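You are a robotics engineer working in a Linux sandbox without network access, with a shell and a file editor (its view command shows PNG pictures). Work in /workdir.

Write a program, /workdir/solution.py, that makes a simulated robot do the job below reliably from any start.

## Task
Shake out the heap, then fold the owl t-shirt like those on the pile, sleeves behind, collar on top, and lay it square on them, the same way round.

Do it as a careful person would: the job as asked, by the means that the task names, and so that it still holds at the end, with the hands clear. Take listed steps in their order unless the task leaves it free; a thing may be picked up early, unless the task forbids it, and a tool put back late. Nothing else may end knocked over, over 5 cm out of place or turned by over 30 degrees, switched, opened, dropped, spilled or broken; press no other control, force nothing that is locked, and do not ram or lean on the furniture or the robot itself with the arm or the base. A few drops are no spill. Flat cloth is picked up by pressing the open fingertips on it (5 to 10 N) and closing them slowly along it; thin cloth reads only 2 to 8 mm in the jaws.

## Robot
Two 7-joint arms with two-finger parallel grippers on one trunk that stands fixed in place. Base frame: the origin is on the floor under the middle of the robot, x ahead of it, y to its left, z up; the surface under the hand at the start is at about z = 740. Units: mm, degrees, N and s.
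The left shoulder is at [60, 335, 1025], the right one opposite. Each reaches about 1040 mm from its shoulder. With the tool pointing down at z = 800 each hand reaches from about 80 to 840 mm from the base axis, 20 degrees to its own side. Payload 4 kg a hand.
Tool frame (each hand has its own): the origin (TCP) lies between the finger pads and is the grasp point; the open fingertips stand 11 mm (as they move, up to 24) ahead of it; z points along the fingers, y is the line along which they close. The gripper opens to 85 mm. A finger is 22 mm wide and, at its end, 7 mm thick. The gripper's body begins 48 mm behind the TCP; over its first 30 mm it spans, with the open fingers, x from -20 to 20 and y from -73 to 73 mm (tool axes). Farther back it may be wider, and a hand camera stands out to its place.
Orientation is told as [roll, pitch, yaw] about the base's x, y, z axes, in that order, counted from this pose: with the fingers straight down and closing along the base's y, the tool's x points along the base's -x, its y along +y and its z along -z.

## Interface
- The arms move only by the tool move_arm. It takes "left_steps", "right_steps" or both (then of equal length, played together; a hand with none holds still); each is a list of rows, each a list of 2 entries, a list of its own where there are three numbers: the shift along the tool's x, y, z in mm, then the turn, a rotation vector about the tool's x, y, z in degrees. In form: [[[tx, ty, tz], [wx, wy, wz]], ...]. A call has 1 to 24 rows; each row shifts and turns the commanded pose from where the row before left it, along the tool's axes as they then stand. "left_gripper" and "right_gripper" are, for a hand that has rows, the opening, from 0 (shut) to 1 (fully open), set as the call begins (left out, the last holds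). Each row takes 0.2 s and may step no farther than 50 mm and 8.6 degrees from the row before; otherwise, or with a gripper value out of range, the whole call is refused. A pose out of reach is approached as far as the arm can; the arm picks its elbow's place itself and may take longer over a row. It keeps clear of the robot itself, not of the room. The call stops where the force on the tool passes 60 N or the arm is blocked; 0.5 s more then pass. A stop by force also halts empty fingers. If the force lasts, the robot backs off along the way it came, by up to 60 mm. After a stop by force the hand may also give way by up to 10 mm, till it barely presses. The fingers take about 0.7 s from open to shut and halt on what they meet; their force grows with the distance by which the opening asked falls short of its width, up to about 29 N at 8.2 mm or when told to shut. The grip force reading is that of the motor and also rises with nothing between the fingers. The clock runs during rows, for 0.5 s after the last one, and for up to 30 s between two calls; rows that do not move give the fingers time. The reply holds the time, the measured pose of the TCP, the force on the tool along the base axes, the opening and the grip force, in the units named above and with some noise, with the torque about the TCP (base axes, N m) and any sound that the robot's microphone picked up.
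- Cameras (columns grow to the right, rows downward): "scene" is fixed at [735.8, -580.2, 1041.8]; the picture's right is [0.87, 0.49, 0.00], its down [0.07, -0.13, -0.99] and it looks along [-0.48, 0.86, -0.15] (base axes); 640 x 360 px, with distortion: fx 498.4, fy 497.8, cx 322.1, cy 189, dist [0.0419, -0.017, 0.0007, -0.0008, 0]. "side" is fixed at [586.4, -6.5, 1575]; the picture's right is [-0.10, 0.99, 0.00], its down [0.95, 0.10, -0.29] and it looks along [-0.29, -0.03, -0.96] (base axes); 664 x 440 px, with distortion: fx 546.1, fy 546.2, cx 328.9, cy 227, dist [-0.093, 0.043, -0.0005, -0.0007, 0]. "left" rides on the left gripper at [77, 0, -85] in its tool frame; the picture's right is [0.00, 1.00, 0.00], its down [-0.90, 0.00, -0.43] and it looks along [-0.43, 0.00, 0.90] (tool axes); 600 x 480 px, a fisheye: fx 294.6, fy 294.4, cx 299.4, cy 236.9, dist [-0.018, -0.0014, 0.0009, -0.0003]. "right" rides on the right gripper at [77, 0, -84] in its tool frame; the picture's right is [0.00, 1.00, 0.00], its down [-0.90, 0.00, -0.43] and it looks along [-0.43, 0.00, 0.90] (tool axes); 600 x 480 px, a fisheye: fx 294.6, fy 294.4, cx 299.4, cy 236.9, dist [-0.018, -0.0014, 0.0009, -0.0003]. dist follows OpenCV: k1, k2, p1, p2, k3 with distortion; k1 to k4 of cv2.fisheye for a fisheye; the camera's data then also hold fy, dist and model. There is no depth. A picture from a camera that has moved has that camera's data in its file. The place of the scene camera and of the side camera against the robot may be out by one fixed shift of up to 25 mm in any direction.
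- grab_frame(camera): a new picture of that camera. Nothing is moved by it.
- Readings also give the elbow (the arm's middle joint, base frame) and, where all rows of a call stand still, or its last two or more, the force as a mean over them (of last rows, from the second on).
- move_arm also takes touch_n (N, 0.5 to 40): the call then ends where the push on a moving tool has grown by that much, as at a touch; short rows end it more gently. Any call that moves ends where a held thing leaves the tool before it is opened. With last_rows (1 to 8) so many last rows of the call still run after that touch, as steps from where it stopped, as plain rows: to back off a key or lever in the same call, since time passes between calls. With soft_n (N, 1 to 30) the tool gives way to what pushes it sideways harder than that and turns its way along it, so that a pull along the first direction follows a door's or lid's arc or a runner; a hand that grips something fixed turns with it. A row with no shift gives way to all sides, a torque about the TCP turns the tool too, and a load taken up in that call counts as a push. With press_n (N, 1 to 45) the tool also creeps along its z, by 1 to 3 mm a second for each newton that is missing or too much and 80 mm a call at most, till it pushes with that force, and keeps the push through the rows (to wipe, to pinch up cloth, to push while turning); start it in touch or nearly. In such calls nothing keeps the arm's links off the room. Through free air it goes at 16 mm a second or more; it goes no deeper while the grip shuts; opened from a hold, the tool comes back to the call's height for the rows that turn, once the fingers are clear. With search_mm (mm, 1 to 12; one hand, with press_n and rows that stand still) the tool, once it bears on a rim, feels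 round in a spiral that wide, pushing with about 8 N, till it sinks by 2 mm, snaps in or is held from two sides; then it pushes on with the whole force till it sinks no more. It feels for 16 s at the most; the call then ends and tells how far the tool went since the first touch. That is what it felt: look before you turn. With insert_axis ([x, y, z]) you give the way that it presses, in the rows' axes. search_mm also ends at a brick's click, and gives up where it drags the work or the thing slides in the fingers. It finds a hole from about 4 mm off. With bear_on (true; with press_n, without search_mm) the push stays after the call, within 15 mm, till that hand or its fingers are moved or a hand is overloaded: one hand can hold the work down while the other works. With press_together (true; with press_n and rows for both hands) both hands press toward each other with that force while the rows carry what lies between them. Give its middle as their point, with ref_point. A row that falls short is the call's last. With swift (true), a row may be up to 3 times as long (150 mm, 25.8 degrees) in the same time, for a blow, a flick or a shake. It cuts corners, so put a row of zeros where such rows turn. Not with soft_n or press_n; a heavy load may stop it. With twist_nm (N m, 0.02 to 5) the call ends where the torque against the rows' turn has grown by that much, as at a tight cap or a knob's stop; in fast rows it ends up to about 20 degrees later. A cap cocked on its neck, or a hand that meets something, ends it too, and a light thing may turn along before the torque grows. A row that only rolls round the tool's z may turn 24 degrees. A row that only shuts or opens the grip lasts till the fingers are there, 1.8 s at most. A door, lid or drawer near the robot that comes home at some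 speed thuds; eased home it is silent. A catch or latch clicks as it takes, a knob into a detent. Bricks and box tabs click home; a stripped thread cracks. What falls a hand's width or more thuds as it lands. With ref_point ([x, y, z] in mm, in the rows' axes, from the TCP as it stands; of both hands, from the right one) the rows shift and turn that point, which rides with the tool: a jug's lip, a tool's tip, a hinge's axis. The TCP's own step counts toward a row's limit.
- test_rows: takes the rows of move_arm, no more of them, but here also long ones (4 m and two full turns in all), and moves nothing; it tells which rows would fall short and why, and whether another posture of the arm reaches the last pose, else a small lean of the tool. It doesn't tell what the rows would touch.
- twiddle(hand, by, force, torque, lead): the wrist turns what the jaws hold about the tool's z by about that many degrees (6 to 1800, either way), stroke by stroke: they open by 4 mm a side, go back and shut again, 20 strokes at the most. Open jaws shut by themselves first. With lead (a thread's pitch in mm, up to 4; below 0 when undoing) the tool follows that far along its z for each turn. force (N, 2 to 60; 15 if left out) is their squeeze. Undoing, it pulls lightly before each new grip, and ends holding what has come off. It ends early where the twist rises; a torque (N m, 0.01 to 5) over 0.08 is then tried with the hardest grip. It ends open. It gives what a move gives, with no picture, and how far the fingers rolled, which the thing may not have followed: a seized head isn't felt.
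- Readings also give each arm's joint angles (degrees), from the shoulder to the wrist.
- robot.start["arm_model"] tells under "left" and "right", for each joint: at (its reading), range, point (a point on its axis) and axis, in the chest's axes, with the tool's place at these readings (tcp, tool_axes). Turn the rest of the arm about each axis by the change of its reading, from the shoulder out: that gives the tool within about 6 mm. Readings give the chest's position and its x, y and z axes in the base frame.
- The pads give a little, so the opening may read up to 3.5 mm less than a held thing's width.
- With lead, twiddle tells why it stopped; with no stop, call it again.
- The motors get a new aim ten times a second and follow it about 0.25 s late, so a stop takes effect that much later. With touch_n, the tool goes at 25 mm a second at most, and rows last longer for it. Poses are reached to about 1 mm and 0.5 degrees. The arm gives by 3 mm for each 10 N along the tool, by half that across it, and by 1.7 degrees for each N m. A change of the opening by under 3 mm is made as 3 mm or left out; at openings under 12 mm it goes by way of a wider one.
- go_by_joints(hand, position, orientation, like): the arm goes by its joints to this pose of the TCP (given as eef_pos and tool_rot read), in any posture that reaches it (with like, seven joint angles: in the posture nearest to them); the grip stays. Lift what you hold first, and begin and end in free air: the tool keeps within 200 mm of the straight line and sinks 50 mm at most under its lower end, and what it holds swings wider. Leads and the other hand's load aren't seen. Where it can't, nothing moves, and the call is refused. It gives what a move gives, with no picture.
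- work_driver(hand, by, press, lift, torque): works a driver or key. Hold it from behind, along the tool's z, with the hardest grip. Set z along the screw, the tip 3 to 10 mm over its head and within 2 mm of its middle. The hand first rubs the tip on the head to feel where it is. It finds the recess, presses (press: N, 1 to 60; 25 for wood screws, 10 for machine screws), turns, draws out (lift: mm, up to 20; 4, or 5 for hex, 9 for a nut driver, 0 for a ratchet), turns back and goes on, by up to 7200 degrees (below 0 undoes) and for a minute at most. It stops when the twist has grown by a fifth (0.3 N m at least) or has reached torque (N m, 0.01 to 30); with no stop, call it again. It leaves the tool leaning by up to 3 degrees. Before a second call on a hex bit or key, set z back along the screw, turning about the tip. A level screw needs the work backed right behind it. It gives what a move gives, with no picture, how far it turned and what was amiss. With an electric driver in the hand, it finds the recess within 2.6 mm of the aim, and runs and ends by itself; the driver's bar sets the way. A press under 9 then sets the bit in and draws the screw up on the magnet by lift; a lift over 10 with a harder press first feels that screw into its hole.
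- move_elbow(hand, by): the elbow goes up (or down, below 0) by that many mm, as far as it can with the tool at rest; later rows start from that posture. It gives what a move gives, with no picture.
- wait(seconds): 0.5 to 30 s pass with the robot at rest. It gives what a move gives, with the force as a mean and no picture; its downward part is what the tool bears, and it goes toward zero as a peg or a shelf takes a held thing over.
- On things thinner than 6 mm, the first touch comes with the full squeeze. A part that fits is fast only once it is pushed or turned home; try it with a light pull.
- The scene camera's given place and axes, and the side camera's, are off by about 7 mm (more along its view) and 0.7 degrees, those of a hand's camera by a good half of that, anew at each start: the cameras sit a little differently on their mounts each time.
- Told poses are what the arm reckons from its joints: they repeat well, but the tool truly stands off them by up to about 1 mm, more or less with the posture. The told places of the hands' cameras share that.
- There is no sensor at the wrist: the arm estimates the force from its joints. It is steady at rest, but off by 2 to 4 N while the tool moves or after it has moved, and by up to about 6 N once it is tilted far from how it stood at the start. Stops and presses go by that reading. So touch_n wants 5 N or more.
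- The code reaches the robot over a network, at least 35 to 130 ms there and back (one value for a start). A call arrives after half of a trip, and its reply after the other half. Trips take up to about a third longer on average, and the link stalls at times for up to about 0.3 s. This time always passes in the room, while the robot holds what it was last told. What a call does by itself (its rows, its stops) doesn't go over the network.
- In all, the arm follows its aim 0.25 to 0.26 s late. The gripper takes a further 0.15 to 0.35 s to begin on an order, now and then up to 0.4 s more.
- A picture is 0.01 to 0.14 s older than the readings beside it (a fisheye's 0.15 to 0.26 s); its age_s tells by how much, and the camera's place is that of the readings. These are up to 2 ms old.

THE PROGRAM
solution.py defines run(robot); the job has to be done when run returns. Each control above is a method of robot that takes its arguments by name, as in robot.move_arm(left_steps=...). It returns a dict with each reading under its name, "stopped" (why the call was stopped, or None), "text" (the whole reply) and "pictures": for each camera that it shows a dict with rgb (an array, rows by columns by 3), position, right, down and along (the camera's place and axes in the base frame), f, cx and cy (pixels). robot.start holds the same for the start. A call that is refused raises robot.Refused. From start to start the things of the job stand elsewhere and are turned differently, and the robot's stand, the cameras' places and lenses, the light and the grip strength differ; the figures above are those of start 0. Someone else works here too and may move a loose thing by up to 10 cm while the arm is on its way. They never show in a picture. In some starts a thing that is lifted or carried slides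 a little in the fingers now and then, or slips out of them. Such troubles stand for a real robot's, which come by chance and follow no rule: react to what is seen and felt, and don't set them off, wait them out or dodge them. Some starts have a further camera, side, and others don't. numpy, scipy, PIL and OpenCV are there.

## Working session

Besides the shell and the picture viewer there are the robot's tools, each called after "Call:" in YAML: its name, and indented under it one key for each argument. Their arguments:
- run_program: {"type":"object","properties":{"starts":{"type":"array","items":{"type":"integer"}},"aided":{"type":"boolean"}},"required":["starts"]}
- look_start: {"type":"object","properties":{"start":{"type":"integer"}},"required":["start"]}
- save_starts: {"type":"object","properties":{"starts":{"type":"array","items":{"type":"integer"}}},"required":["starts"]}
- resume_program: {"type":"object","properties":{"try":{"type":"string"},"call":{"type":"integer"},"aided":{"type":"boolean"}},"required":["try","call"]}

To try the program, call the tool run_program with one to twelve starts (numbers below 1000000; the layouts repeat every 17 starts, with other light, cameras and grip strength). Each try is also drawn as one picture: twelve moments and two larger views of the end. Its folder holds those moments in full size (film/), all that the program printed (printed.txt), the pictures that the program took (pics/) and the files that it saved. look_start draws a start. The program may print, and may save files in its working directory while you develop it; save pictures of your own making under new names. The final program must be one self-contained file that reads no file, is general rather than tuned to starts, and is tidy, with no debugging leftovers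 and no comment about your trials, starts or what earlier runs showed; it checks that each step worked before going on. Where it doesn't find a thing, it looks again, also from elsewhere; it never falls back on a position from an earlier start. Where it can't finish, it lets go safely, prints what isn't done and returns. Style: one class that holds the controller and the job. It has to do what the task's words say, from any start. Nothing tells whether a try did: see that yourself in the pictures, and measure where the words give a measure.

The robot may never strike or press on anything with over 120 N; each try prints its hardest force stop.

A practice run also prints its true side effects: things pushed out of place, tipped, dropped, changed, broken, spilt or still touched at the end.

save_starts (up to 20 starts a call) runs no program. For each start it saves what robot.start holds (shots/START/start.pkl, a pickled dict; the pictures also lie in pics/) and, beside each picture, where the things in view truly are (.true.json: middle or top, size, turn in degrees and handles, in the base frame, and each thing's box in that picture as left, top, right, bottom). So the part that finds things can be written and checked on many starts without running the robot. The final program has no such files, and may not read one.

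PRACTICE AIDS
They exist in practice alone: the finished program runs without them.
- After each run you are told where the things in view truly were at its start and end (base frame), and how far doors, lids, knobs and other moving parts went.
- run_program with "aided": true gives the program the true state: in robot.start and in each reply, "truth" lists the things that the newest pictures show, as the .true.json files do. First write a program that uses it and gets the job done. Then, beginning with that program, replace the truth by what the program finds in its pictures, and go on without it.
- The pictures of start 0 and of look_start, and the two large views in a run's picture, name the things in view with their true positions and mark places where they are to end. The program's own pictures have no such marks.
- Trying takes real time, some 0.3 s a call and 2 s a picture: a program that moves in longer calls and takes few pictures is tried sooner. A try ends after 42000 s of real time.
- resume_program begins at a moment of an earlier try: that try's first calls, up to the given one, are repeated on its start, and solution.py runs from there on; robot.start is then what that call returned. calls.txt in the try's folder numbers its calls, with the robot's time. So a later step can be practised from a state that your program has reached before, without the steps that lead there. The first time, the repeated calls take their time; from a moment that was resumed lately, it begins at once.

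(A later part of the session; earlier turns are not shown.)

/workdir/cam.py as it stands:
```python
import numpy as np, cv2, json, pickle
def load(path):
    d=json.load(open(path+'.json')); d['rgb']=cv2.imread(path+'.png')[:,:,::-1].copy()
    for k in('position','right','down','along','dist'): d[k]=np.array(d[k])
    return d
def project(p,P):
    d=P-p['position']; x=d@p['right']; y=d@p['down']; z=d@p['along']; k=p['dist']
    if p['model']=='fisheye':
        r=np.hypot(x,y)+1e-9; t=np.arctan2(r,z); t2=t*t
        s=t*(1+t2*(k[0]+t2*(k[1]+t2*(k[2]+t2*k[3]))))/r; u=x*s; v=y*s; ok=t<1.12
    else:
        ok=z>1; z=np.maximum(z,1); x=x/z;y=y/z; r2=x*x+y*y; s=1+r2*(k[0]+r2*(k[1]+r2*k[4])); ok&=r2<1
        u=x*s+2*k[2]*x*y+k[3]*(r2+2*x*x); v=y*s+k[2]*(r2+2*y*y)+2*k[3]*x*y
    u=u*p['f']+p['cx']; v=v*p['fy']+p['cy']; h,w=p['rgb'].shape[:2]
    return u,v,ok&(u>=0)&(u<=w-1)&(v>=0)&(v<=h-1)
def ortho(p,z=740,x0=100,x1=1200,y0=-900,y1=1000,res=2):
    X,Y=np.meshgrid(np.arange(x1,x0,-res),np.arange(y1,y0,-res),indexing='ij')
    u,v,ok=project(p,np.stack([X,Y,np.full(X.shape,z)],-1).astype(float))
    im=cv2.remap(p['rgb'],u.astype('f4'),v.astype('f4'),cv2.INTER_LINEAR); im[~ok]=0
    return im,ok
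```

```bash
cd /workdir && cat arm.py see.py
```

```text
from core import *

TIP = 24.0
LEANS = np.array(sorted(itertools.product(range(-72, 73, 3), repeat=2), key=length), float)
LEANS = LEANS[np.linalg.norm(LEANS, axis=1) <= 72]
TILTS = np.array(sorted(range(-60, 61, 2), key=abs), float)
# Balls that fill a hand: x, y, z in the tool's axes, and radius.
HAND_BALLS = np.array([[0, 0, 0, 18], [0, 42, -55, 24], [0, -42, -55, 24], [0, 0, -115, 48], [77, 0, -92, 32],
                       [0, 0, -180, 50], [0, 0, -245, 50], [0, 0, -310, 55]], float)


def pointing(lean):
    angle = np.radians(np.linalg.norm(lean, axis=-1, keepdims=True))
    return np.concatenate([np.radians(lean) * np.sinc(angle / np.pi), -np.cos(angle)], -1)


def arm_posture(hand, tip, fingers):
    """Elbow and wrist with the elbow up, and by how much the arm is overtaxed (mm)."""
    wrist = tip - (HAND + TIP) * fingers - SHOULDER[hand]
    reach = np.linalg.norm(wrist, axis=-1, keepdims=True)
    out = wrist / reach
    up = vec(0, 0, 1) - out * out[..., 2:]
    up /= np.linalg.norm(up, axis=-1, keepdims=True) + 1e-9
    span = np.clip(reach, 250, 733)
    along = (UPPER_ARM ** 2 - FOREARM ** 2 + span ** 2) / (2 * span)
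    elbow = out * along + up * np.sqrt(UPPER_ARM ** 2 - along ** 2)
    bend = np.degrees(np.arccos(np.clip(np.sum((out * span - elbow) * fingers, -1) / FOREARM, -1, 1)))
    strain = np.maximum(0, np.abs(reach[..., 0] - 497) - 217) + 5 * np.maximum(0, bend - 106)
    return elbow + SHOULDER[hand], wrist + SHOULDER[hand], strain


def eased(hand, pose, leans=LEANS, back=0.0):
    """The pose with the least added lean that the arm is at ease with; back: drawn back along the fingers."""
    leans = pose[4:] + leans
    fingers = pointing(leans)
    tips = pose[:3] - back * fingers
    best = np.argmin(arm_posture(hand, tips, fingers)[2] + np.arange(len(leans)) * 1e-5)
    return vec(*tips[best], pose[3], *leans[best])


def in_reach(hand, pose):
    """The pose, drawn towards the shoulder if the arm is too short for it."""
    wrist = pose[:3] - (HAND + TIP) * pointing(pose[4:]) - SHOULDER[hand]
    excess = length(wrist[:2]) - np.sqrt(max(0.0, 726.0 ** 2 - wrist[2] ** 2))
    return pose - max(0.0, excess) * vec(*unit(bearing(wrist)), 0, 0, 0, 0)


def easy_yaw(hand, pose):
    """The yaw at which the wrist's last joint stands in the middle of its range."""
    return 180 + bearing(pose[:3] - (HAND + TIP) * pointing(pose[4:]) - SHOULDER[hand])


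def turn_between(a, b):
    return np.degrees(np.arccos(np.clip((np.sum(tool_axes(a) * tool_axes(b)) - 1) / 2, -1, 1)))


def lifted_clear(pose):
    """The pose raised by as much as its lean brings a corner of the fingertips down."""
    return pose + vec(0, 0, np.abs(tool_axes(pose)[2, :2]) @ vec(11, 25), 0, 0, 0)


def arm_balls(hand, pose):
    frame = tool_axes(pose)
    elbow, wrist, _ = arm_posture(hand, pose[:3], frame[:, 2])
    links = np.vstack([np.linspace(SHOULDER[hand], elbow, 5)[1:], np.linspace(elbow, wrist, 4)[1:-1]])
    centres = np.vstack([pose[:3] + (HAND_BALLS[:, :3] - vec(0, 0, TIP)) @ frame.T, links])
    return np.column_stack([centres, np.concatenate([HAND_BALLS[:, 3], [55] * len(links)])])


def arm_gap(a, b):
    """The least gap between two arms, given as balls (moment, ball, x y z radius)."""
    a, b = a[..., :, None, :], b[..., None, :, :]
    return float(np.min(np.linalg.norm(a[..., :3] - b[..., :3], axis=-1) - a[..., 3] - b[..., 3]))
from arm import *
from collections import namedtuple

# The shirt as it lies flat (mm).
BODY_WIDTH, BODY_LENGTH = 320.0, 428.0

Frame = namedtuple("Frame", "origin heading")


def at(frame, along, across=0.0):
    return frame.origin + vec(along, across) @ axes(frame.heading)


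def within(frame, points):
    """Coordinates of points along and across a frame."""
    return np.moveaxis((points - frame.origin) @ axes(frame.heading).T, -1, 0)


def cells(points):
    index = np.clip(np.round((points - ORIGIN) / CELL).astype(int), 0, np.array(GRID.shape[:2]) - 1)
    return index[..., 0], index[..., 1]


def overview(pictures, z):
    """Top view of the level z: its colours, where every picture shows cloth, and what is seen at all."""
    views = [top_view(picture, z) for picture in pictures]
    total = sum(weight for _, weight in views)
    rgb = sum(rgb * weight[..., None] for rgb, weight in views) / np.maximum(total, 1e-9)[..., None]
    seen = np.any([weight > 0.08 for _, weight in views], 0)
    return rgb, seen & np.all([cloth(colours) | (weight <= 0.08) for colours, weight in views], 0), seen


def table_top(rgb, seen, inside):
    """The table round a point on it: it ends where the picture first gets darker along a straight line."""
    light = np.log(cv2.GaussianBlur(rgb.max(-1), (0, 0), 1.0) + 5)
    light[~grow(seen, -6) | grow(cloth(rgb), 40)] = np.nan
    way = np.arange(60, 900, CELL)
    samples = np.stack(np.meshgrid(way, np.arange(-300, 301, 12.0), indexing="ij"), -1)
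    top = np.ones(GRID.shape[:2], bool)
    for side in (0, 90, 180, 270):
        headings = side + np.arange(-10, 11, 1.0)
        rows = np.array([light[cells(inside + samples @ axes(heading))] for heading in headings])
        drops = np.clip(rows[:, :-6] - rows[:, 6:], -0.5, 0.5)
        drop = np.nansum(drops, 2) / np.maximum(np.isfinite(drops).sum(2), 25)
        drop = ndimage.uniform_filter1d(drop, 5, axis=1)
        edges = np.flatnonzero(drop.max(0) > 0.2)
        if len(edges):
            window = drop[:, :edges[0] + 15]
            turn, step = np.unravel_index(window.argmax(), window.shape)
            top &= within(Frame(inside, headings[turn]), GRID)[0] < way[step + 3]
    return top


def owl_sightings(pictures, z):
    """For each picture that shows a whole owl: the camera's place, and the owl's middle and heading on the level z."""
    found = []
    for picture in pictures:
        rgb, weight = top_view(picture, z)
        whole = grow(weight > 0.1, -70)
        found += [(picture["position"], *owl) for owl in owls(rgb) if whole[cells(owl[0])]][:1]
    return found


def meeting_point(rays):
    """The point that is nearest to all these rays (origin, direction)."""
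    across = [np.eye(3) - np.outer(d, d) / (d @ d) for _, d in rays]
    return np.linalg.solve(sum(across), sum(a @ origin for a, (origin, _) in zip(across, rays)))


def find_hem(rim):
    """The end of the cloth that is most like the shirt's hem, and by how much it differs from one (mm)."""

    def fit(heading):
        along, across = within(Frame(0.0, heading), rim)
        start = along.min()
        slices = [across[np.abs(along - start - depth) < 6] for depth in (30, 55, 80, 105, 130)]
        if not all(map(len, slices)):
            return np.inf, None
        left, right = np.array([(s.max(), s.min()) for s in slices]).T
        middle, width = np.mean(left + right) / 2, np.mean(left - right)
        ends = [along[np.abs(across - middle - offset) < 6] for offset in np.linspace(-0.42, 0.42, 7) * width]
        end = np.array([e.min() for e in ends])
        misfit = left.std() + right.std() + 2 * end.std() + abs(width - BODY_WIDTH) / 3
        return misfit, Frame(vec(np.median(end), middle) @ axes(heading), heading)

    return min((fit(heading) for heading in np.arange(-180, 180, 2.0)), key=lambda found: found[0])


def hem_corners(rim, hem):
    """The left and the right corner, as seen from the hem."""
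    along, across = within(hem, rim)
    return [rim[np.argmax(np.where(along < 90, side * across - along, -np.inf))] for side in (1, -1)]


def body_frame(rim, hem):
    """From the middle of the hem through the middle of the neck; and the length to the collar."""
    along, across = within(hem, rim)
    lower = (along > 30) & (along < 110)
    middle = np.mean([np.median(across[lower & (side * across > 0)]) for side in (1, -1)])
    top = (along > along.max() - 60) & (np.abs(across - middle) < 150)
    peaks = [rim[top][np.argmax((along + 0.12 * side * across)[top])] for side in (1, -1)]
    origin = at(hem, np.median(along[(along < 40) & (np.abs(across - middle) < 110)]), middle)
    neck = np.mean(peaks, 0)
    return Frame(origin, bearing(neck - origin)), length(neck - origin), length(peaks[0] - peaks[1])


def farthest_pair(rim):
    spans = np.linalg.norm(rim[:, None] - rim[None], axis=-1)
    return rim[list(np.unravel_index(spans.argmax(), spans.shape))]


def inward(mask, point):
    """The bearing from a corner of the cloth into it."""
    near = GRID[mask]
    return bearing(near[np.linalg.norm(near - point, axis=1) < 40].mean(0) - point)
```

```bash
cd /workdir && cat job.py
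```

```text
from see import *

OPEN, PINCH_OPENING, PINCH_DEPTH = 85.0, 40.0, 10.0
HOVER = 110.0
# The hands' way while the shirt is laid out, as (mm past the middle of its place, height).
HEM_SWEEP = ((-200, 450), (-250, 400), (-40, 180), (170, 36), (205, 8))
ANY_SWEEP = ((-120, 430), (-170, 340), (-40, 170), (150, 26))

# What one hand does with the cloth: the bearings along which it may pinch, the best first; its way
# as (place, height over the table, turn), beginning with the pinch; whether it keeps its lean.
Track = namedtuple("Track", "closings way steady")
Pile = namedtuple("Pile", "frame top length width")


class Setback(Exception):
    """A step did not work."""


class ShirtFolder:
    """The controller of both arms, and the job."""

    def __init__(self, robot):
        self.robot = robot
        self.reading = robot.start
        self.aim = {hand: self.measured(hand) for hand in HANDS}
        self.mounts = {hand: np.zeros(6) for hand in HANDS}
        self.table = self.clutter = self.pile = self.bench = self.shirt_at = None

    # Moving

    def measured(self, hand):
        frame = Rotation.from_euler("xyz", self.reading[hand + "_tool_rot"], degrees=True).as_matrix() @ TOOL_DOWN
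        fingers = frame[:, 2]
        lean = unit(bearing(fingers)) * np.degrees(np.arccos(np.clip(-fingers[2], -1, 1)))
        pose = vec(*(self.reading[hand + "_eef_pos"] + TIP * fingers), 0, *lean)
        upright = TOOL_DOWN @ tool_axes(pose).T @ frame @ TOOL_DOWN
        roll = self.reading[hand + "_joint angles"][6] * (1 if hand == "right" else -1)
        pose[3] = wrap(bearing(upright[:, 0]), easy_yaw(hand, pose) + roll)
        return pose

    def play(self, paths, grip=None, **options):
        """Runs rows through these poses; tells whether the hands got to the end."""
        for first in range(0, len(next(iter(paths.values()))), 24):
            call = dict(options)
            for hand, path in paths.items():
                rows = call[hand + "_steps"] = []
                for pose in path[first:first + 24]:
                    old, new = tool_axes(self.aim[hand]), tool_axes(pose)
                    shift = (pose - self.aim[hand])[:3] - TIP * (new - old)[:, 2]
                    turn = Rotation.from_matrix(old.T @ new).as_rotvec(degrees=True)
                    rows.append([(shift @ old).tolist(), turn.tolist()])
                    self.aim[hand] = pose
                if grip is not None:
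                    call[hand + "_gripper"] = grip / OPEN
            self.reading = self.robot.move_arm(**call)
            halted = self.reading["stopped"] or "out of reach" in self.reading["text"]
            if halted or "press_n" in options:
                self.aim.update({hand: self.measured(hand) for hand in paths})
            if halted:
                return False
        return True

    def rows_through(self, routes, step=44.0):
        paths = {hand: [self.aim[hand]] for hand in routes}
        for goals in zip(*routes.values()):
            legs = {hand: in_reach(hand, goal) - paths[hand][-1] for hand, goal in zip(routes, goals)}
            count = int(max(max(length(leg[:3]) / step, length(leg[3:]) / 8.0) for leg in legs.values())) + 1
            while max(turn_between(paths[hand][-1] + leg * k / count, paths[hand][-1] + leg * (k + 1) / count)
                      for hand, leg in legs.items() for k in range(count)) > 8.5:
                count += 1
            for hand, leg in legs.items():
                paths[hand] += list(paths[hand][-1] + np.linspace(0, leg, count + 1)[1:])
        return {hand: [in_reach(hand, pose) for pose in path[1:]] for hand, path in paths.items()}

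    def move(self, routes, grip=None, step=44.0):
        if not self.play(self.rows_through(routes, step), grip):
            raise Setback("an arm was stopped on its way")

    def stay(self, hands, rows, grip=None, **options):
        self.play({hand: [self.aim[hand]] * rows for hand in hands}, grip, **options)

    def raised(self, hand, height):
        pose = self.aim[hand].copy()
        pose[2] = max(pose[2], TABLE + height)
        return eased(hand, pose) if pose[2] > self.aim[hand][2] else pose

    def parked(self, hand):
        pose = vec(380, 1.7 * SHOULDER[hand][1], TABLE + 380, 0, 0, 0)
        pose[3] = np.clip(self.aim[hand][3], easy_yaw(hand, pose) - 100, easy_yaw(hand, pose) + 100)
        return pose

    def travel(self, goals, grip):
        """Takes empty hands to these poses, well above the table; a hand without one gets out of the way."""
        self.move({hand: [self.raised(hand, HOVER), goals[hand] if hand in goals else self.parked(hand)]
                   for hand in HANDS}, grip)

    # Planning

    def choices(self, hand, track):
        """The ways in which this hand can follow the track, each with its cost."""
        places = [vec(*place, TABLE + height, turn, 0, 0) for place, height, turn in track.way]
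        found = []
        for closing, splay in itertools.product(track.closings, (0, 28)):
            base = vec(0, -splay * np.sign(SHOULDER[hand][1]))
            leans = [np.outer(TILTS, unit(closing + 90 + pose[3])) for pose in places]
            strains = [arm_posture(hand, pose[:3], pointing(lean))[2] for pose, lean in zip(places, leans)]
            tilt = np.argmin(10 * strains[0] + track.steady * np.max(strains, 0)
                             + 0.5 * np.linalg.norm(leans[0] - base, axis=1))
            poses = [vec(*places[0][:4], *leans[0][tilt])]
            poses += [eased(hand, vec(*pose[:4], *(lean[tilt] if track.steady else base)))
                      for pose, lean in zip(places[1:], leans[1:])]
            for yaw in wrap(closing) + 90 + 180 * np.arange(-2, 4):
                twist = max(abs(pose[3] + yaw - easy_yaw(hand, pose)) for pose in poses)
                if twist < 158:
                    route = [lifted_clear(pose + vec(0, 0, 0, yaw, 0, 0)) for pose in poses]
                    hover = eased(hand, route[0] + vec(0, 0, HOVER, 0, 0, 0))
                    moments = [*np.linspace(self.raised(hand, HOVER), hover, 5)[1:], *route]
                    balls = np.array([arm_balls(hand, pose) for pose in moments])
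                    strain = sum(max(0, arm_posture(hand, pose[:3], pointing(pose[4:]))[2] - 8) for pose in route)
                    scraping = max(0.0, TABLE + 4 - np.min(balls[:, 1:, 2] - balls[:, 1:, 3]))
                    cost = (5 * strain + 10 * scraping + length(route[0][4:]) + 0.5 * abs(closing - track.closings[0])
                            + 0.3 * max(length(pose[4:]) for pose in route) + 0.5 * max(0, twist - 120)
                            + 0.02 * abs(yaw - self.aim[hand][3]))
                    found.append((cost, {hand: [hover] + route}, balls))
        return sorted(found, key=lambda choice: choice[0])

    def plan(self, *tracks):
        """Gives the tracks to the hands. A route begins over the pinch."""
        best = (np.inf, None)
        for hands in (HANDS, HANDS[::-1]):
            first = self.choices(hands[0], tracks[0])
            second = (self.choices(hands[1], tracks[1]) if tracks[1:]
                      else [(0.0, {}, arm_balls(hands[1], self.parked(hands[1])))])
            for (cost, route, balls), (other_cost, other_route, other_balls) in itertools.product(first, second):
                if cost + other_cost < best[0]:
                    gap = arm_gap(balls, other_balls)
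                    total = cost + other_cost + 0.3 * max(0, 60 - gap) + 10 * max(0, 10 - gap)
                    if total < best[0]:
                        best = (total, {**route, **other_route})
        return best

    # Handling cloth

    def pinch(self, routes, opening=PINCH_OPENING):
        """Presses the open fingertips on the cloth and shuts them."""
        self.travel({hand: route[0] for hand, route in routes.items()}, opening)
        self.move({hand: [route[1] + vec(0, 0, 25, 0, 0, 0)] for hand, route in routes.items()})
        unloaded = {hand: self.reading[hand + "_wrist_force"][2] for hand in routes}
        steps = dict.fromkeys(routes, 23.0)
        for _ in range(8):
            self.move({hand: [self.aim[hand] - vec(0, 0, step, 0, 0, 0)] for hand, step in steps.items()}, step=12)
            missing = {hand: 6.5 - self.reading[hand + "_wrist_force"][2] + unloaded[hand] for hand in routes}
            steps = {hand: np.clip(0.4 * force, -6, 3) for hand, force in missing.items()}
            if max(map(abs, missing.values())) < 2.5:
                break
        self.stay(routes, 1, grip=0)
        self.check_hold(routes)

    def check_hold(self, hands):
        for hand in hands:
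            if self.reading[hand + "_width"] < 0.6:
                raise Setback(f"there is no cloth in the {hand} hand")

    def let_go(self, hands, opening=PINCH_OPENING):
        self.stay(hands, 1, grip=opening)
        self.move({hand: [self.raised(hand, self.aim[hand][2] - TABLE + 60)] for hand in hands})

    def carry(self, *tracks):
        routes = self.plan(*tracks)[1]
        self.pinch(routes)
        self.move({hand: route[2:] for hand, route in routes.items()}, step=self.STEP)
        self.check_hold(routes)
        self.let_go(routes)
    STEP = 35

    # Looking

    def picture(self, hand):
        return self.robot.grab_frame(camera=hand)["pictures"][hand]

    def look(self, place):
        """Pictures of this place from both hands."""
        goals = {}
        for hand, side in zip(HANDS, (-1, 1)):
            goals[hand] = eased(hand, vec(place[0] - 40, place[1], TABLE, 180, 0, 20 * side), back=440)
        self.travel(goals, OPEN)
        self.stay(HANDS, 1)
        return [remount(self.picture(hand), self.mounts[hand]) for hand in HANDS]

    def see_pile(self, place, top):
        """Looks at the pile that is about here and this high."""
        for _ in range(3):
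            pictures = self.look(place)
            sightings = owl_sightings(pictures, top)
            if sightings:
                _, place, heading = min(sightings, key=lambda owl: length(owl[1] - place))
                _, mask, seen = overview(pictures, top - 5)
                for whole in patches(mask, 20000):
                    patch = grow(grow(whole, -20), 20)
                    if patch[cells(place)] and seen[grow(patch, 8)].all():
                        centre, heading, long, wide = folded_box(grow(patch, 10) & whole, heading)
                        return Pile(Frame(centre, heading), top, long, wide)
        raise Setback("the pile is not to be seen")

    def pile_area(self, margin):
        along, across = within(self.pile.frame, GRID)
        return (np.abs(along) < self.pile.length / 2 + margin) & (np.abs(across) < self.pile.width / 2 + margin)

    def survey(self):
        """Finds the pile, the heap, the table, and on it a place to work."""
        shots = [(hand, self.robot.start["pictures"][hand]) for hand in HANDS]
        between = np.mean([self.aim[hand][:2] for hand in HANDS], 0)
        shots += zip(HANDS, self.look(vec(550, between[1])))
        self.mounts = mount_errors(shots)
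        pictures = [remount(picture, self.mounts[hand]) for hand, picture in shots]
        level = TABLE + 45
        for y in (between[1] - 200, between[1] + 200, None):
            sightings = owl_sightings(pictures, level)
            if len(sightings) > 1:
                break
            if y is None:
                raise Setback("no pile of owl shirts is to be seen")
            pictures += self.look(sightings[0][1] if sightings else vec(550, y))
        owl = meeting_point([(camera, vec(*middle, level) - camera) for camera, middle, _ in sightings])
        self.pile = self.see_pile(owl[:2], owl[2])
        rgb, mask, seen = overview(pictures, TABLE + 4)
        things = patches(mask & ~self.pile_area(15), 12000)
        heap = min(things, key=lambda patch: np.linalg.norm(GRID[patch] - between, axis=1).mean())
        self.shirt_at = GRID[heap].mean(0)
        self.table = table_top(rgb, seen, self.shirt_at)
        self.clutter = grow(np.any([patch for patch in things if patch is not heap] + [heap & ~heap], 0), 20)
        self.bench = self.work_place()

    def work_place(self):
        """Where the shirt shall lie, from collar to hem: it has room there and both arms get at it."""
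        room = ndimage.distance_transform_edt(self.table & ~self.clutter & ~self.pile_area(25)) * CELL
        halves = ((215, 160), (90, 160), (-35, 200), (-110, 220), (-175, 130), (-215, 55))
        shirt = vec(*[(u, share * half) for u, half in halves for share in (-1, -0.4, 0.4, 1)])
        origins, best = GRID[::5, ::5].reshape(-1, 2), (np.inf, None)
        for heading in np.arange(-30, 31, 10.0):
            cramped = np.maximum(0, 40 - room[cells(origins[:, None] + shirt @ axes(heading))])
            cost = 10 * np.sum(cramped ** 2, 1) + 2 * heading ** 2 + 0.2 * np.linalg.norm(origins, axis=1)
            for hand, side in zip(HANDS, (1, -1)):
                for point in ((-110, 200 * side), (-110, -200 * side), (-200, 80 * side), (200, 80 * side)):
                    reach = np.linalg.norm(origins + vec(*point) @ axes(heading) - SHOULDER[hand][:2], axis=1)
                    cost += 0.05 * np.maximum(0, reach - 640) ** 2 + 0.1 * np.maximum(0, 320 - reach) ** 2
            best = min(best, (cost.min(), Frame(origins[cost.argmin()], heading)), key=lambda found: found[0])
        return best[1]

    def see_shirt(self):
        """The top view, and the shirt in it."""
        for _ in range(3):
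            rgb, mask, seen = overview(self.look(self.shirt_at), TABLE + 4)
            found = patches(mask & ~self.pile_area(15) & ~self.clutter, 8000)
            if found:
                rim = outline(found[0])
                self.shirt_at = (rim.min(0) + rim.max(0)) / 2
                if seen[grow(found[0], 6)].all():
                    break
        return rgb, found[0]

    # The job

    def shake_plan(self, mask, corners, lay, side, sweep):
        """Up by two corners, the first to this side of the frame lay, and along that frame down again."""
        line = Frame(np.mean(corners, 0), bearing(corners[0] - corners[1]))
        turn = wrap(lay.heading + 90 * side - line.heading)
        half = np.clip(length(corners[0] - corners[1]) / 2 - PINCH_DEPTH, 120, 200)
        taut = half if sweep is HEM_SWEEP else 240
        tracks = []
        for corner, sign in zip(corners, (1, -1)):
            closing = inward(mask, corner)
            place = corner + PINCH_DEPTH * unit(closing)
            way = [(place, 2, 0), (place, 90, 0)]
            for share, rise in ((0.25, 0.5), (0.5, 0.75), (0.75, 0.92), (1, 1)):
                centre = line.origin + share * (at(lay, sweep[0][0]) - line.origin)
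                way.append((centre + sign * half * unit(line.heading + share * turn), rise * sweep[0][1], share * turn))
            way += [(at(lay, u, sign * side * taut), z, turn) for u, z in sweep]
            tracks.append(Track(closing + vec(0, -22, 22, -45, 45, -60, 60), way, False))
        return (*self.plan(*tracks), taut)

    def shake_out(self, routes, planned_half):
        """Lifts the shirt by two corners, stretches and shakes it, and draws it out on the table."""
        self.pinch(routes)
        self.move({hand: route[2:7] for hand, route in routes.items()})
        self.check_hold(routes)
        apart = vec(*unit(bearing(self.aim["left"] - self.aim["right"])), 0, 0, 0, 0)
        outward = {"left": apart, "right": -apart}
        wide = {hand: [eased(hand, route[7] + 30 * outward[hand])] for hand, route in routes.items()}
        self.play(self.rows_through(wide, 10), touch_n=5)
        wider = length((self.aim["left"] - self.aim["right"])[:2]) / 2 - planned_half - 4
        routes = {hand: [eased(hand, pose + wider * outward[hand]) for pose in route[7:]] for hand, route in routes.items()}
        self.move({hand: route[:1] for hand, route in routes.items()})
        self.play({hand: [self.aim[hand] - vec(0, 0, dip, 0, 0, 0) for dip in (90, 0, 90, 0, 0)] for hand in HANDS}, swift=True)
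        self.check_hold(routes)
        self.move({hand: route[1:] for hand, route in routes.items()})
        self.let_go(routes, 50)
        self.shirt_at = self.bench.origin

    def sideways_plan(self, mask, corners, sweep):
        """Leaves the shirt crosswise with its hem between the arms, so that it can then be turned either way."""
        hem_leads = 1 if sweep is HEM_SWEEP else -1
        lay = Frame(at(self.bench, -40), self.bench.heading - 90 * hem_leads * np.sign(self.bench.origin[1] + 1))
        return min((self.shake_plan(mask, corners, lay, side, sweep) for side in (1, -1)), key=lambda plan: plan[0])

    def spread(self):
        for _ in range(5):
            rgb, mask = self.see_shirt()
            rim = outline(mask)
            misfit, hem = find_hem(rim)
            if misfit > 45:
                plan = self.sideways_plan(mask, farthest_pair(rim), ANY_SWEEP)
            else:
                face_up = np.sum(mask & pink(rgb, 1.7)) * CELL ** 2 > 800
                body, long, neck = body_frame(rim, hem)
                print("   hem", round(misfit), hem, face_up, body, long, neck)
                if not face_up and long > BODY_LENGTH - 35 and neck > 60 and abs(wrap(body.heading - self.bench.heading, 180) - 180) < 30:
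                    return mask, hem, body, long
                plan = self.shake_plan(mask, hem_corners(rim, hem), self.bench, 1 if face_up else -1, HEM_SWEEP)
                if plan[0] > 500:
                    plan = self.sideways_plan(mask, hem_corners(rim, hem), HEM_SWEEP)
            self.shake_out(*plan[1:])
        raise Setback("the shirt does not lie flat")

    def over(self, body, start, end, closings, rise, landing):
        """The track that turns a flap over, from one point to another of the body's frame."""
        start, end = vec(*start), vec(*end)
        way = [(at(body, *(start + share * (end - start))), height, 0) for share, height in
               ((0, 2), (0.12, 0.55 * rise), (0.45, rise), (0.8, 0.55 * rise + landing / 2), (1, landing))]
        return Track(body.heading + vec(*closings), way, True)

    def side_track(self, mask, body, u, side, crease, landing):
        along, across = within(body, outline(mask))
        edge = np.max(side * across[np.abs(along - u) < 6]) - PINCH_DEPTH
        return self.over(body, (u, side * edge), (u, side * (2 * crease - edge)), (90, 70, 110, 50, 130),
                         0.85 * (edge - crease), landing)

    def end_corners(self, mask, box, end):
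        """Pinch places at one end of a folded shape (end: 1 ahead, -1 behind), in its frame, and their closings."""
        along, across = within(box, outline(mask))
        found = []
        for side in (1, -1):
            v = np.max((side * across)[np.abs(end * along - np.max(end * along) + 55) < 15]) - 16
            u = np.max((end * along)[np.abs(side * across - v) < 5]) - 12
            found.append((vec(end * u, side * v), side * end * vec(0, 22, 45, 68, 90)))
        return found

    def carry_tracks(self, mask, packet, long, end, face_up):
        """packet: at its middle, towards the collar."""
        turn = wrap(self.pile.frame.heading - packet.heading + (0 if face_up else 180))
        top, tracks = self.pile.top - TABLE, []
        for (u, v), closings in self.end_corners(mask, packet, end):
            place, hang = at(packet, u, v), abs(u) + long / 2
            way = [(place, 8, 0), (at(packet, u - end * 0.15 * hang, v), 0.5 * hang, 0), (at(packet, u - end * 0.6 * hang, v), hang + 10, 0),
                   (at(packet, u - end * 0.6 * hang, v), top + hang + 45, 0)]
            there = v if face_up else -v
            way += [(at(self.pile.frame, u - end * back, there), top + z, turn) for back, z in
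                    ((hang + self.DRAG, hang + 45), (hang + self.DRAG, hang - 20), (0.55 * hang + self.DRAG / 2, 0.6 * hang), (30, 45), (0, 16))]
            tracks.append(Track(packet.heading + closings, way, True))
        return tracks
    DRAG = 10
```

```bash
cd /workdir && cat dev.py solution.py vs.py fake.py; cat lib.py
```

```text
import sys,time,traceback
sys.path.insert(0,'/workdir')
from job import *
from lib import layout
class Dev(ShirtFolder):
    def __init__(s,robot):
        s.t0=time.time(); s.n=0; s.truth=robot.start.get('truth')
        super().__init__(robot)
    def play(s,paths,grip=None,**o):
        ok=super().play(paths,grip,**o); L=s.reading
        st=[f.name for f in traceback.extract_stack()[:-1] if 'job.py' in f.filename or 'solution.py' in f.filename]
        t=f"{'>'.join(st[-4:])} t={L['t']} real={time.time()-s.t0:.0f}"
        for h in paths: t+=f" | {h[0]} {np.round(s.measured(h)).astype(int).tolist()} F{L[h+'_wrist_force']} w{L[h+'_width']} g{L[h+'_finger_force']}"
        print(t)
        for l in L['text'].split('\n'):
            if any(k in l for k in('reach','stop','sound','left the','short','slip','clear')): print('     !',l[:250],L['left_joint angles'],L['right_joint angles'])
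        sys.stdout.flush(); return ok
    def picture(s,h):
        g=s.robot.grab_frame(camera=h)
        if g.get('truth'): s.truth=g['truth']
        return g['pictures'][h]
    def plan(s,*tr):
        t=time.time(); b=super().plan(*tr); print(f'   plan cost {b[0]:.0f} cpu {time.time()-t:.1f}',{h:np.round(r[1]).astype(int).tolist() for h,r in b[1].items()} if b[1] else None); return b
    def tr(s):
        for t in s.truth or []:
            if t['name'].startswith('owl'): print('   truth',np.array(t['own_corners'],int).tolist(),'neck',t['neck'],'open',t['lies_open'],'top',t['top_z'],'corners',np.array(t['corners'],int)[:,:2].tolist())
    def snap(s,rgb,tag,c,marks=(),mask=None,half=280):
        im=rgb.astype(np.uint8)[:,:,::-1].copy()
        if mask is not None: cv2.drawContours(im,cv2.findContours(mask.astype(np.uint8),0,1)[0],-1,(255,255,255),1)
        for m in marks: i,j=cells(np.array(m[:2])); cv2.circle(im,(int(j),int(i)),2,(0,0,255),-1)
        i,j=cells(np.array(c)); n=half//2; im=np.pad(im,((n,n),(n,n),(0,0)))[i:i+2*n,j:j+2*n]
        s.n+=1; cv2.imwrite(f'v{s.n:02d}_{tag}.png',im[::-1,::-1])
    def see_shirt(s,tag='see'):
        rgb,mask=super().see_shirt(); s.snap(rgb,tag,s.shirt_at); s.tr(); return rgb,mask
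import sys; sys.path.insert(0,'/workdir')
from dev import *
def run(robot):
    s=Dev(robot); L=layout(robot)
    side,kind,s.DRAG={0:(2,'Hc',10),1:(1,'Hc',0),4:(0,'Hc',10),6:(1,'Hc',10),12:(2,'Sf',10),16:(2,'Hf',10),9:(1,'Sf',10),2:(0,'Sc',10),10:(2,'Sc',10),7:(2,'Hc',40),11:(0,'Hf',40),14:(2,'Sf',40)}.get(L,(2,'Hc',10))
    try:
        s.survey(); print('pile',s.pile,'bench',s.bench,'heap',s.shirt_at)
        mask,hem,body,long=s.spread(); print('flat',hem,body,long); flat=mask
        for sd in (-1,1):
            us=((16,10),(long-100,16))
            tr=[s.side_track(mask,body,u,sd,108,l) for u,l in us]
            if side==2: s.carry(*tr)
            else:
                s.carry(tr[side]); rgb,mask=s.see_shirt('half')
                u,l=us[1-side]; rim=outline(mask); a,b=within(body,rim)
                if side: p=within(body,hem_corners(rim,body)[sd<0])+vec(16,-sd*10)
                else: k=np.argmax(np.where(np.abs(a-u)<30,sd*b-.3*np.abs(a-u),0)); p=vec(a[k],b[k]-sd*10)
                e=within(body,tr[1-side].way[-1][0]); print('second',p,e)
                if sd*p[1]>105: s.carry(s.over(body,p,e,(90,70,110,50,130),.42*abs(p[1]-e[1]),l))
            rgb,mask=s.see_shirt('side')
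        rim=outline(mask); u,v=within(body,rim)
        print('strip',[(round(v[np.abs(u-k)<8].max()),round(v[np.abs(u-k)<8].min())) for k in (30,130,230,330)],u.min(),u.max())
        c,h,l,w=folded_box(mask,body.heading); box=Frame(c,h); print('box',c,h,l,w)
        up=kind[0]=='S'; e=1 if up else -1
        s.carry(*[s.over(box,p,(-e*(l/2-(45 if up else 60)),p[1]),cl,165,26) for p,cl in s.end_corners(mask,box,e)])
        rgb,mask=s.see_shirt(kind)
        c,h,l,w=folded_box(mask,h+180*up); pk=Frame(c,h); print('packet',c,h,l,w)
        routes=s.plan(*s.carry_tracks(mask,pk,l,1 if kind[1]=='c' else -1,up))[1]
        s.pinch(routes,50); s.picture('left'); s.picture('right')
        s.move({h:r[2:7] for h,r in routes.items()},step=35); s.picture('scene')
        s.move({h:r[7:] for h,r in routes.items()},step=30); s.picture('left'); s.picture('right')
        s.let_go(routes,50)
        pics=s.look(s.pile.frame.origin); rgb,mask,seen=overview(pics,s.pile.top+15)
        s.snap(rgb,'end',s.pile.frame.origin,[at(s.pile.frame,a*114,b*94) for a in (1,-1) for b in (1,-1)]); s.tr()
    except Setback as e:
        print('SETBACK',e); s.picture('scene')
    print('\n'*3+' '*3000)
import sys,glob,re,cv2,numpy as np
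# vs.py RUN pattern scale cols : sheets of saved top views, one row per start when cols is 0
run,pat=sys.argv[1:3]; sc=float(sys.argv[3]); cols=int(sys.argv[4]); sel=eval(sys.argv[5]) if len(sys.argv)>5 else None
rows=[]
for d in sorted(glob.glob(f'runs/{run}*'),key=lambda d:int(re.findall(r'start(\d+)',d)[0])):
    n=int(re.findall(r'start(\d+)',d)[0]); r=[]
    if sel and n not in sel: continue
    for f in sorted(glob.glob(f'{d}/v*.png')):
        if not re.search(pat,f.split('/')[-1]): continue
        im=cv2.imread(f); im=cv2.resize(im,None,fx=sc,fy=sc,interpolation=cv2.INTER_AREA if sc<1 else cv2.INTER_CUBIC)
        cv2.putText(im,f'{n} '+f.split('/')[-1][1:-4],(3,12),0,.42,(0,0,200),1); r.append(im)
    if r: rows.append(r)
T=[t for r in rows for t in r]; h=max(t.shape[0] for t in T); w=max(t.shape[1] for t in T)
if cols: rows=[T[i:i+cols] for i in range(0,len(T),cols)]
m=max(map(len,rows)); Z=np.zeros((h,w,3),np.uint8)
cv2.imwrite('view/a.png',np.vstack([np.hstack([cv2.copyMakeBorder(t,0,h-t.shape[0],0,w-t.shape[1],0) for t in r]+[Z]*(m-len(r))) for r in rows]))
# kinematic dry run with pictures from an earlier run
import sys,glob,pickle
from dev import *
from cam import load
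i=int(sys.argv[1])
class R:
    def __init__(s):
        s.start=pickle.load(open(f'shots/{i}/start.pkl','rb')); s.r=dict(s.start); s.k={h:0 for h in HANDS}
    def move_arm(s,**a):
        r=s.r=dict(s.r); r['text']=''; r['stopped']=None
        for h in HANDS:
            if h+'_steps' not in a: continue
            p=np.array(r[h+'_eef_pos'],float); M=Rotation.from_euler('xyz',r[h+'_tool_rot'],degrees=True).as_matrix()@TOOL_DOWN
            for t,w in a[h+'_steps'][:3 if 'touch_n' in a else 99]:
                assert length(t)<=50*(3 if a.get('swift') else 1) and length(w)<=8.6,(t,w)
                p=p+M@t; M=M@Rotation.from_rotvec(w,degrees=True).as_matrix()
            r[h+'_eef_pos']=p.tolist(); r[h+'_tool_rot']=Rotation.from_matrix(M@TOOL_DOWN).as_euler('xyz',degrees=True).tolist()
            q=D.aim[h]; j=list(r[h+'_joint angles']); j[6]=(q[3]-easy_yaw(h,q))*(1 if h=='right' else -1); r[h+'_joint angles']=j; r[h+'_width']=2; r[h+'_wrist_force']=[0,0,max(0,3*(744-q[2]))]
            r['t']=round(r['t']+len(a[h+'_steps'])*.1+.25,1)
        return r
    def grab_frame(s,camera):
        if camera=='scene': return {'pictures':{camera:None}}
        fs=sorted(glob.glob(f'runs/005_start{i}/pics/*_{camera}.png')) or [f'shots/{i}/pics/000_{camera}.png']*2; k=s.k[camera]; s.k[camera]+=1
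        return {'pictures':{camera:load(fs[0][:-4])}}
import solution,dev,os,json
th=json.load(open(f'shots/{i}/pics/000_right.true.json'))['things']; t=max([t for t in th if t['name']=='folded t-shirt'],key=lambda t:t['centre'][2])
def sp(s,p,top): print('owl',p,top); return Pile(Frame(vec(*t['centre'][:2]),t['yaw']+90),788,225,188)
Dev.see_pile=sp
def ss(s,tag=''):
    D.look(D.shirt_at); s.c=getattr(s,'c',0)+1; Z=np.zeros(GRID.shape[:2]+(3,))
    if s.c==1: return Z,np.linalg.norm((GRID-s.shirt_at)@axes(-55).T/(125,90),axis=-1)<1
    f=Frame(at(s.bench,215),s.bench.heading+180) if s.c>2 else Frame(at(s.bench,-40,-180),s.bench.heading+90)
    u,v=within(f,GRID); v=np.abs(v)
    m=(u>0)&(u<428)&(v<160)|(u>250)&(u<390)&(v<210)&(u+v<570)
    m&=u<428-np.maximum(0,v-53)*.5; m&=~((u>413)&(v<45))
    if s.c==2: m&=u<300
    if tag=='side' and getattr(s,'sd',0): m&=v<95
    if tag=='side': s.sd=1
    if tag[:1]=='H': m&=(v<95)&(u>200)
    if tag[:1]=='S': m&=(v<95)&(u<220)
    return Z,m
Dev.see_shirt=ss
import job
job.mount_errors=lambda s:{h:np.zeros(6) for h in HANDS}
job.owl_sightings=lambda p,z:[(vec(500,k,1200),vec(*t['centre'][:2]),0) for k in (0,200)]
old=Dev.__init__
def init(s,r):
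    global D; D=s; old(s,r); s.truth=[]; s.snap=lambda *a,**k:None
Dev.__init__=init
solution.run(R())
import time, os, sys, json
import numpy as np
from scipy.spatial.transform import Rotation as Rot
R0=np.diag([-1.,1,-1])
H=('left','right')
SH={'left':np.array([60,335,1025.]),'right':np.array([60,-335,1025.])}
def rpy(r,p,y): return Rot.from_euler('xyz',[r,p,y],degrees=True).as_matrix()@R0
def V(*a): return np.array(a,float)
def ang(v): return np.degrees(np.arctan2(v[1],v[0]))
def uv(a): return V(np.cos(np.radians(a)),np.sin(np.radians(a)))
def wrap(a,c=0,per=360): return (a-c+per/2)%per-per/2+c
# pose: x,y,z,yaw,lean_x,lean_y
def P(xy,z,yaw,lean=(0,0)): return V(xy[0],xy[1],z,yaw,lean[0],lean[1])
def rot(q): return Rot.from_rotvec([q[5],-q[4],0],degrees=True).as_matrix()@rpy(0,0,q[3])
def unrot(p,R,near):
    z=R[:,2]; a=np.degrees(np.arccos(np.clip(-z[2],-1,1))); l=z[:2]/(np.hypot(*z[:2])+1e-12)*a
    Y=Rot.from_rotvec([l[1],-l[0],0],degrees=True).as_matrix().T@R@R0
    return V(*p,wrap(ang(Y[:,0]),near),*l)
def strain(h,q):
    """mm by which the wrist is beyond comfortable reach, and wrist bend with the elbow up"""
    z=rot(q)[:,2]; w=q[:3]-310*z-SH[h]; d=np.linalg.norm(w)
    dd=np.clip(d,250,733); u=w/d; up=V(0,0,1)-u*u[2]; up/=np.linalg.norm(up)
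    a=(421**2-314.5**2+dd*dd)/(2*dd); e=u*a+up*np.sqrt(max(421**2-a*a,0)); f=u*dd-e
    return d, np.degrees(np.arccos(np.clip(f@z/314.5,-1,1)))
def ok(h,q):
    d,b=strain(h,q); return 270<d<715 and b<108
def autolean(h,q,axis=None,maxl=75):
    q=q.copy()
    if ok(h,q): return q
    r=q[:2]-SH[h][:2]; r/=np.linalg.norm(r)
    if axis is not None: r=axis*np.sign(axis@r)
    base=q[4:].copy()
    for l in range(2,maxl,2):
        q[4:]=base+r*l
        if ok(h,q): break
    return q
class B:
    def __init__(s,robot):
        s.r=robot; s.last=robot.start; s.t0=time.time(); s.truth=robot.start.get('truth')
        if 'left_eef_pos' not in s.last: s.last=robot.wait(seconds=0.5)
        s.cmd={h:s.pose(h) for h in H}
    def pose(s,h):
        p=np.array(s.last[h+'_eef_pos']); R=rpy(*s.last[h+'_tool_rot']); q7=s.last[h+'_joint angles'][6]
        return unrot(p,R,180+ang(p-310*R[:,2]-SH[h])+(q7 if h=='right' else -q7))
    def shirt(s): return [t for t in s.truth if t['name'].startswith('owl')][0]
    def rep(s,tag=''):
        L=s.last
        if L.get('truth'): s.truth=L['truth']
        o=f"[{tag}] t={L['t']} real={time.time()-s.t0:.0f}"
        for h in H: o+=f" | {h[0]} {np.round(s.pose(h)).astype(int).tolist()} F{L[h+'_wrist_force']} w{L[h+'_width']} g{L[h+'_finger_force']}"
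        print(o)
        for l in L['text'].split('\n'):
            if any(k in l for k in('reach','stop','sound','left the','short','slip','clear')): print('     !',l[:250],L['left_joint angles'],L['right_joint angles'])
        sys.stdout.flush()
    def tr(s):
        try:
            t=s.shirt(); print('   truth',np.array(t['own_corners'],int).tolist(),'neck',t['neck'],'open',t['lies_open'],'top',t['top_z'],flush=True)
        except Exception as e: print('no truth')
    def pic(s,*cs):
        out=[]
        for c in cs:
            g=s.r.grab_frame(camera=c); out.append(g['pictures'][c])
            if g.get('truth'): s.truth=g['truth']
        return out
    def play(s,paths,tag='',grip=None,**kw):
        n=len(next(iter(paths.values()))); i=0; fails=0
        while i<n:
            a=dict(kw)
            for h,path in paths.items():
                p=s.cmd[h]; rows=[]
                for q in path[i:i+24]:
                    R=rot(p); rows.append([(R.T@(q-p)[:3]).tolist(),Rot.from_matrix(R.T@rot(q)).as_rotvec(degrees=True).tolist()]); p=q
                a[h+'_steps']=rows; s.cmd[h]=p
                if grip is not None: a[h+'_gripper']=(grip[h] if isinstance(grip,dict) else grip)/85
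            s.last=s.r.move_arm(**a); s.rep(tag); i+=24
            short='out of reach' in s.last['text']
            if s.last['stopped'] or short:
                for h in paths: s.cmd[h]=s.pose(h)
                return False
            if 'press_n' in kw:
                for h in paths: s.cmd[h]=s.pose(h)
        return True
    def go(s,tag='',step=48,turn=8.4,n=1,hold=0,lean=True,**kw):
        W={h:kw.pop(h) for h in H if h in kw}
        W={h:(w if isinstance(w,list) else [w]) for h,w in W.items()}
        paths={h:[] for h in W}; cur=dict(s.cmd)
        for k in range(len(next(iter(W.values())))):
            m=n; seg={}
            for h in W:
                p=cur[h]; q=autolean(h,W[h][k]) if lean else W[h][k]; seg[h]=(p,q); cur[h]=q
                m=max(m,np.linalg.norm((q-p)[:3])/step,np.linalg.norm((q-p)[3:])/turn)
            m=int(np.ceil(m-1e-6))
            while True:
                new={h:[p+(q-p)*j/m for j in range(m+1)] for h,(p,q) in seg.items()}
                if max(np.degrees(Rot.from_matrix(rot(a).T@rot(b)).magnitude()) for w in new.values() for a,b in zip(w,w[1:]))<=turn+.1: break
                m+=1
            for h in W: paths[h]+=new[h][1:]
        for h in W: paths[h]+=[paths[h][-1]]*hold
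        return s.play(paths,tag,**kw)
    def still(s,hands,n,tag='',**kw): return s.play({h:[s.cmd[h]]*n for h in hands},tag,**kw)
    def at(s,h,xy=None,z=None,yaw=None,lean=None):
        q=s.cmd[h].copy()
        if xy is not None: q[:2]=xy
        if z is not None: q[2]=z
        if yaw is not None: q[3]=yaw
        if lean is not None: q[4:]=lean
        return q
IDS={(435,147):0,(540,65):1,(466,281):2,(507,195):3,(475,506):4,(525,138):5,(489,572):6,(430,164):7,(440,133):8,(477,260):9,(458,292):10,(455,63):11,(482,251):12,(443,123):13,(449,436):14,(543,24):15,(541,278):16}
def layout(robot):
    p=robot.start['left_eef_pos']; return IDS[min(IDS,key=lambda k:np.hypot(k[0]-p[0],k[1]-p[1]))]
EDGE={0:(290,370),1:(395,165),2:(240,520),3:(345,410),4:(395,660),5:(345,320),6:(245,915),7:(345,415),8:(190,365),9:(240,410),10:(195,475),11:(195,315),12:(295,465),13:(245,370),14:(190,570),15:(190,265),16:(245,470)}
```

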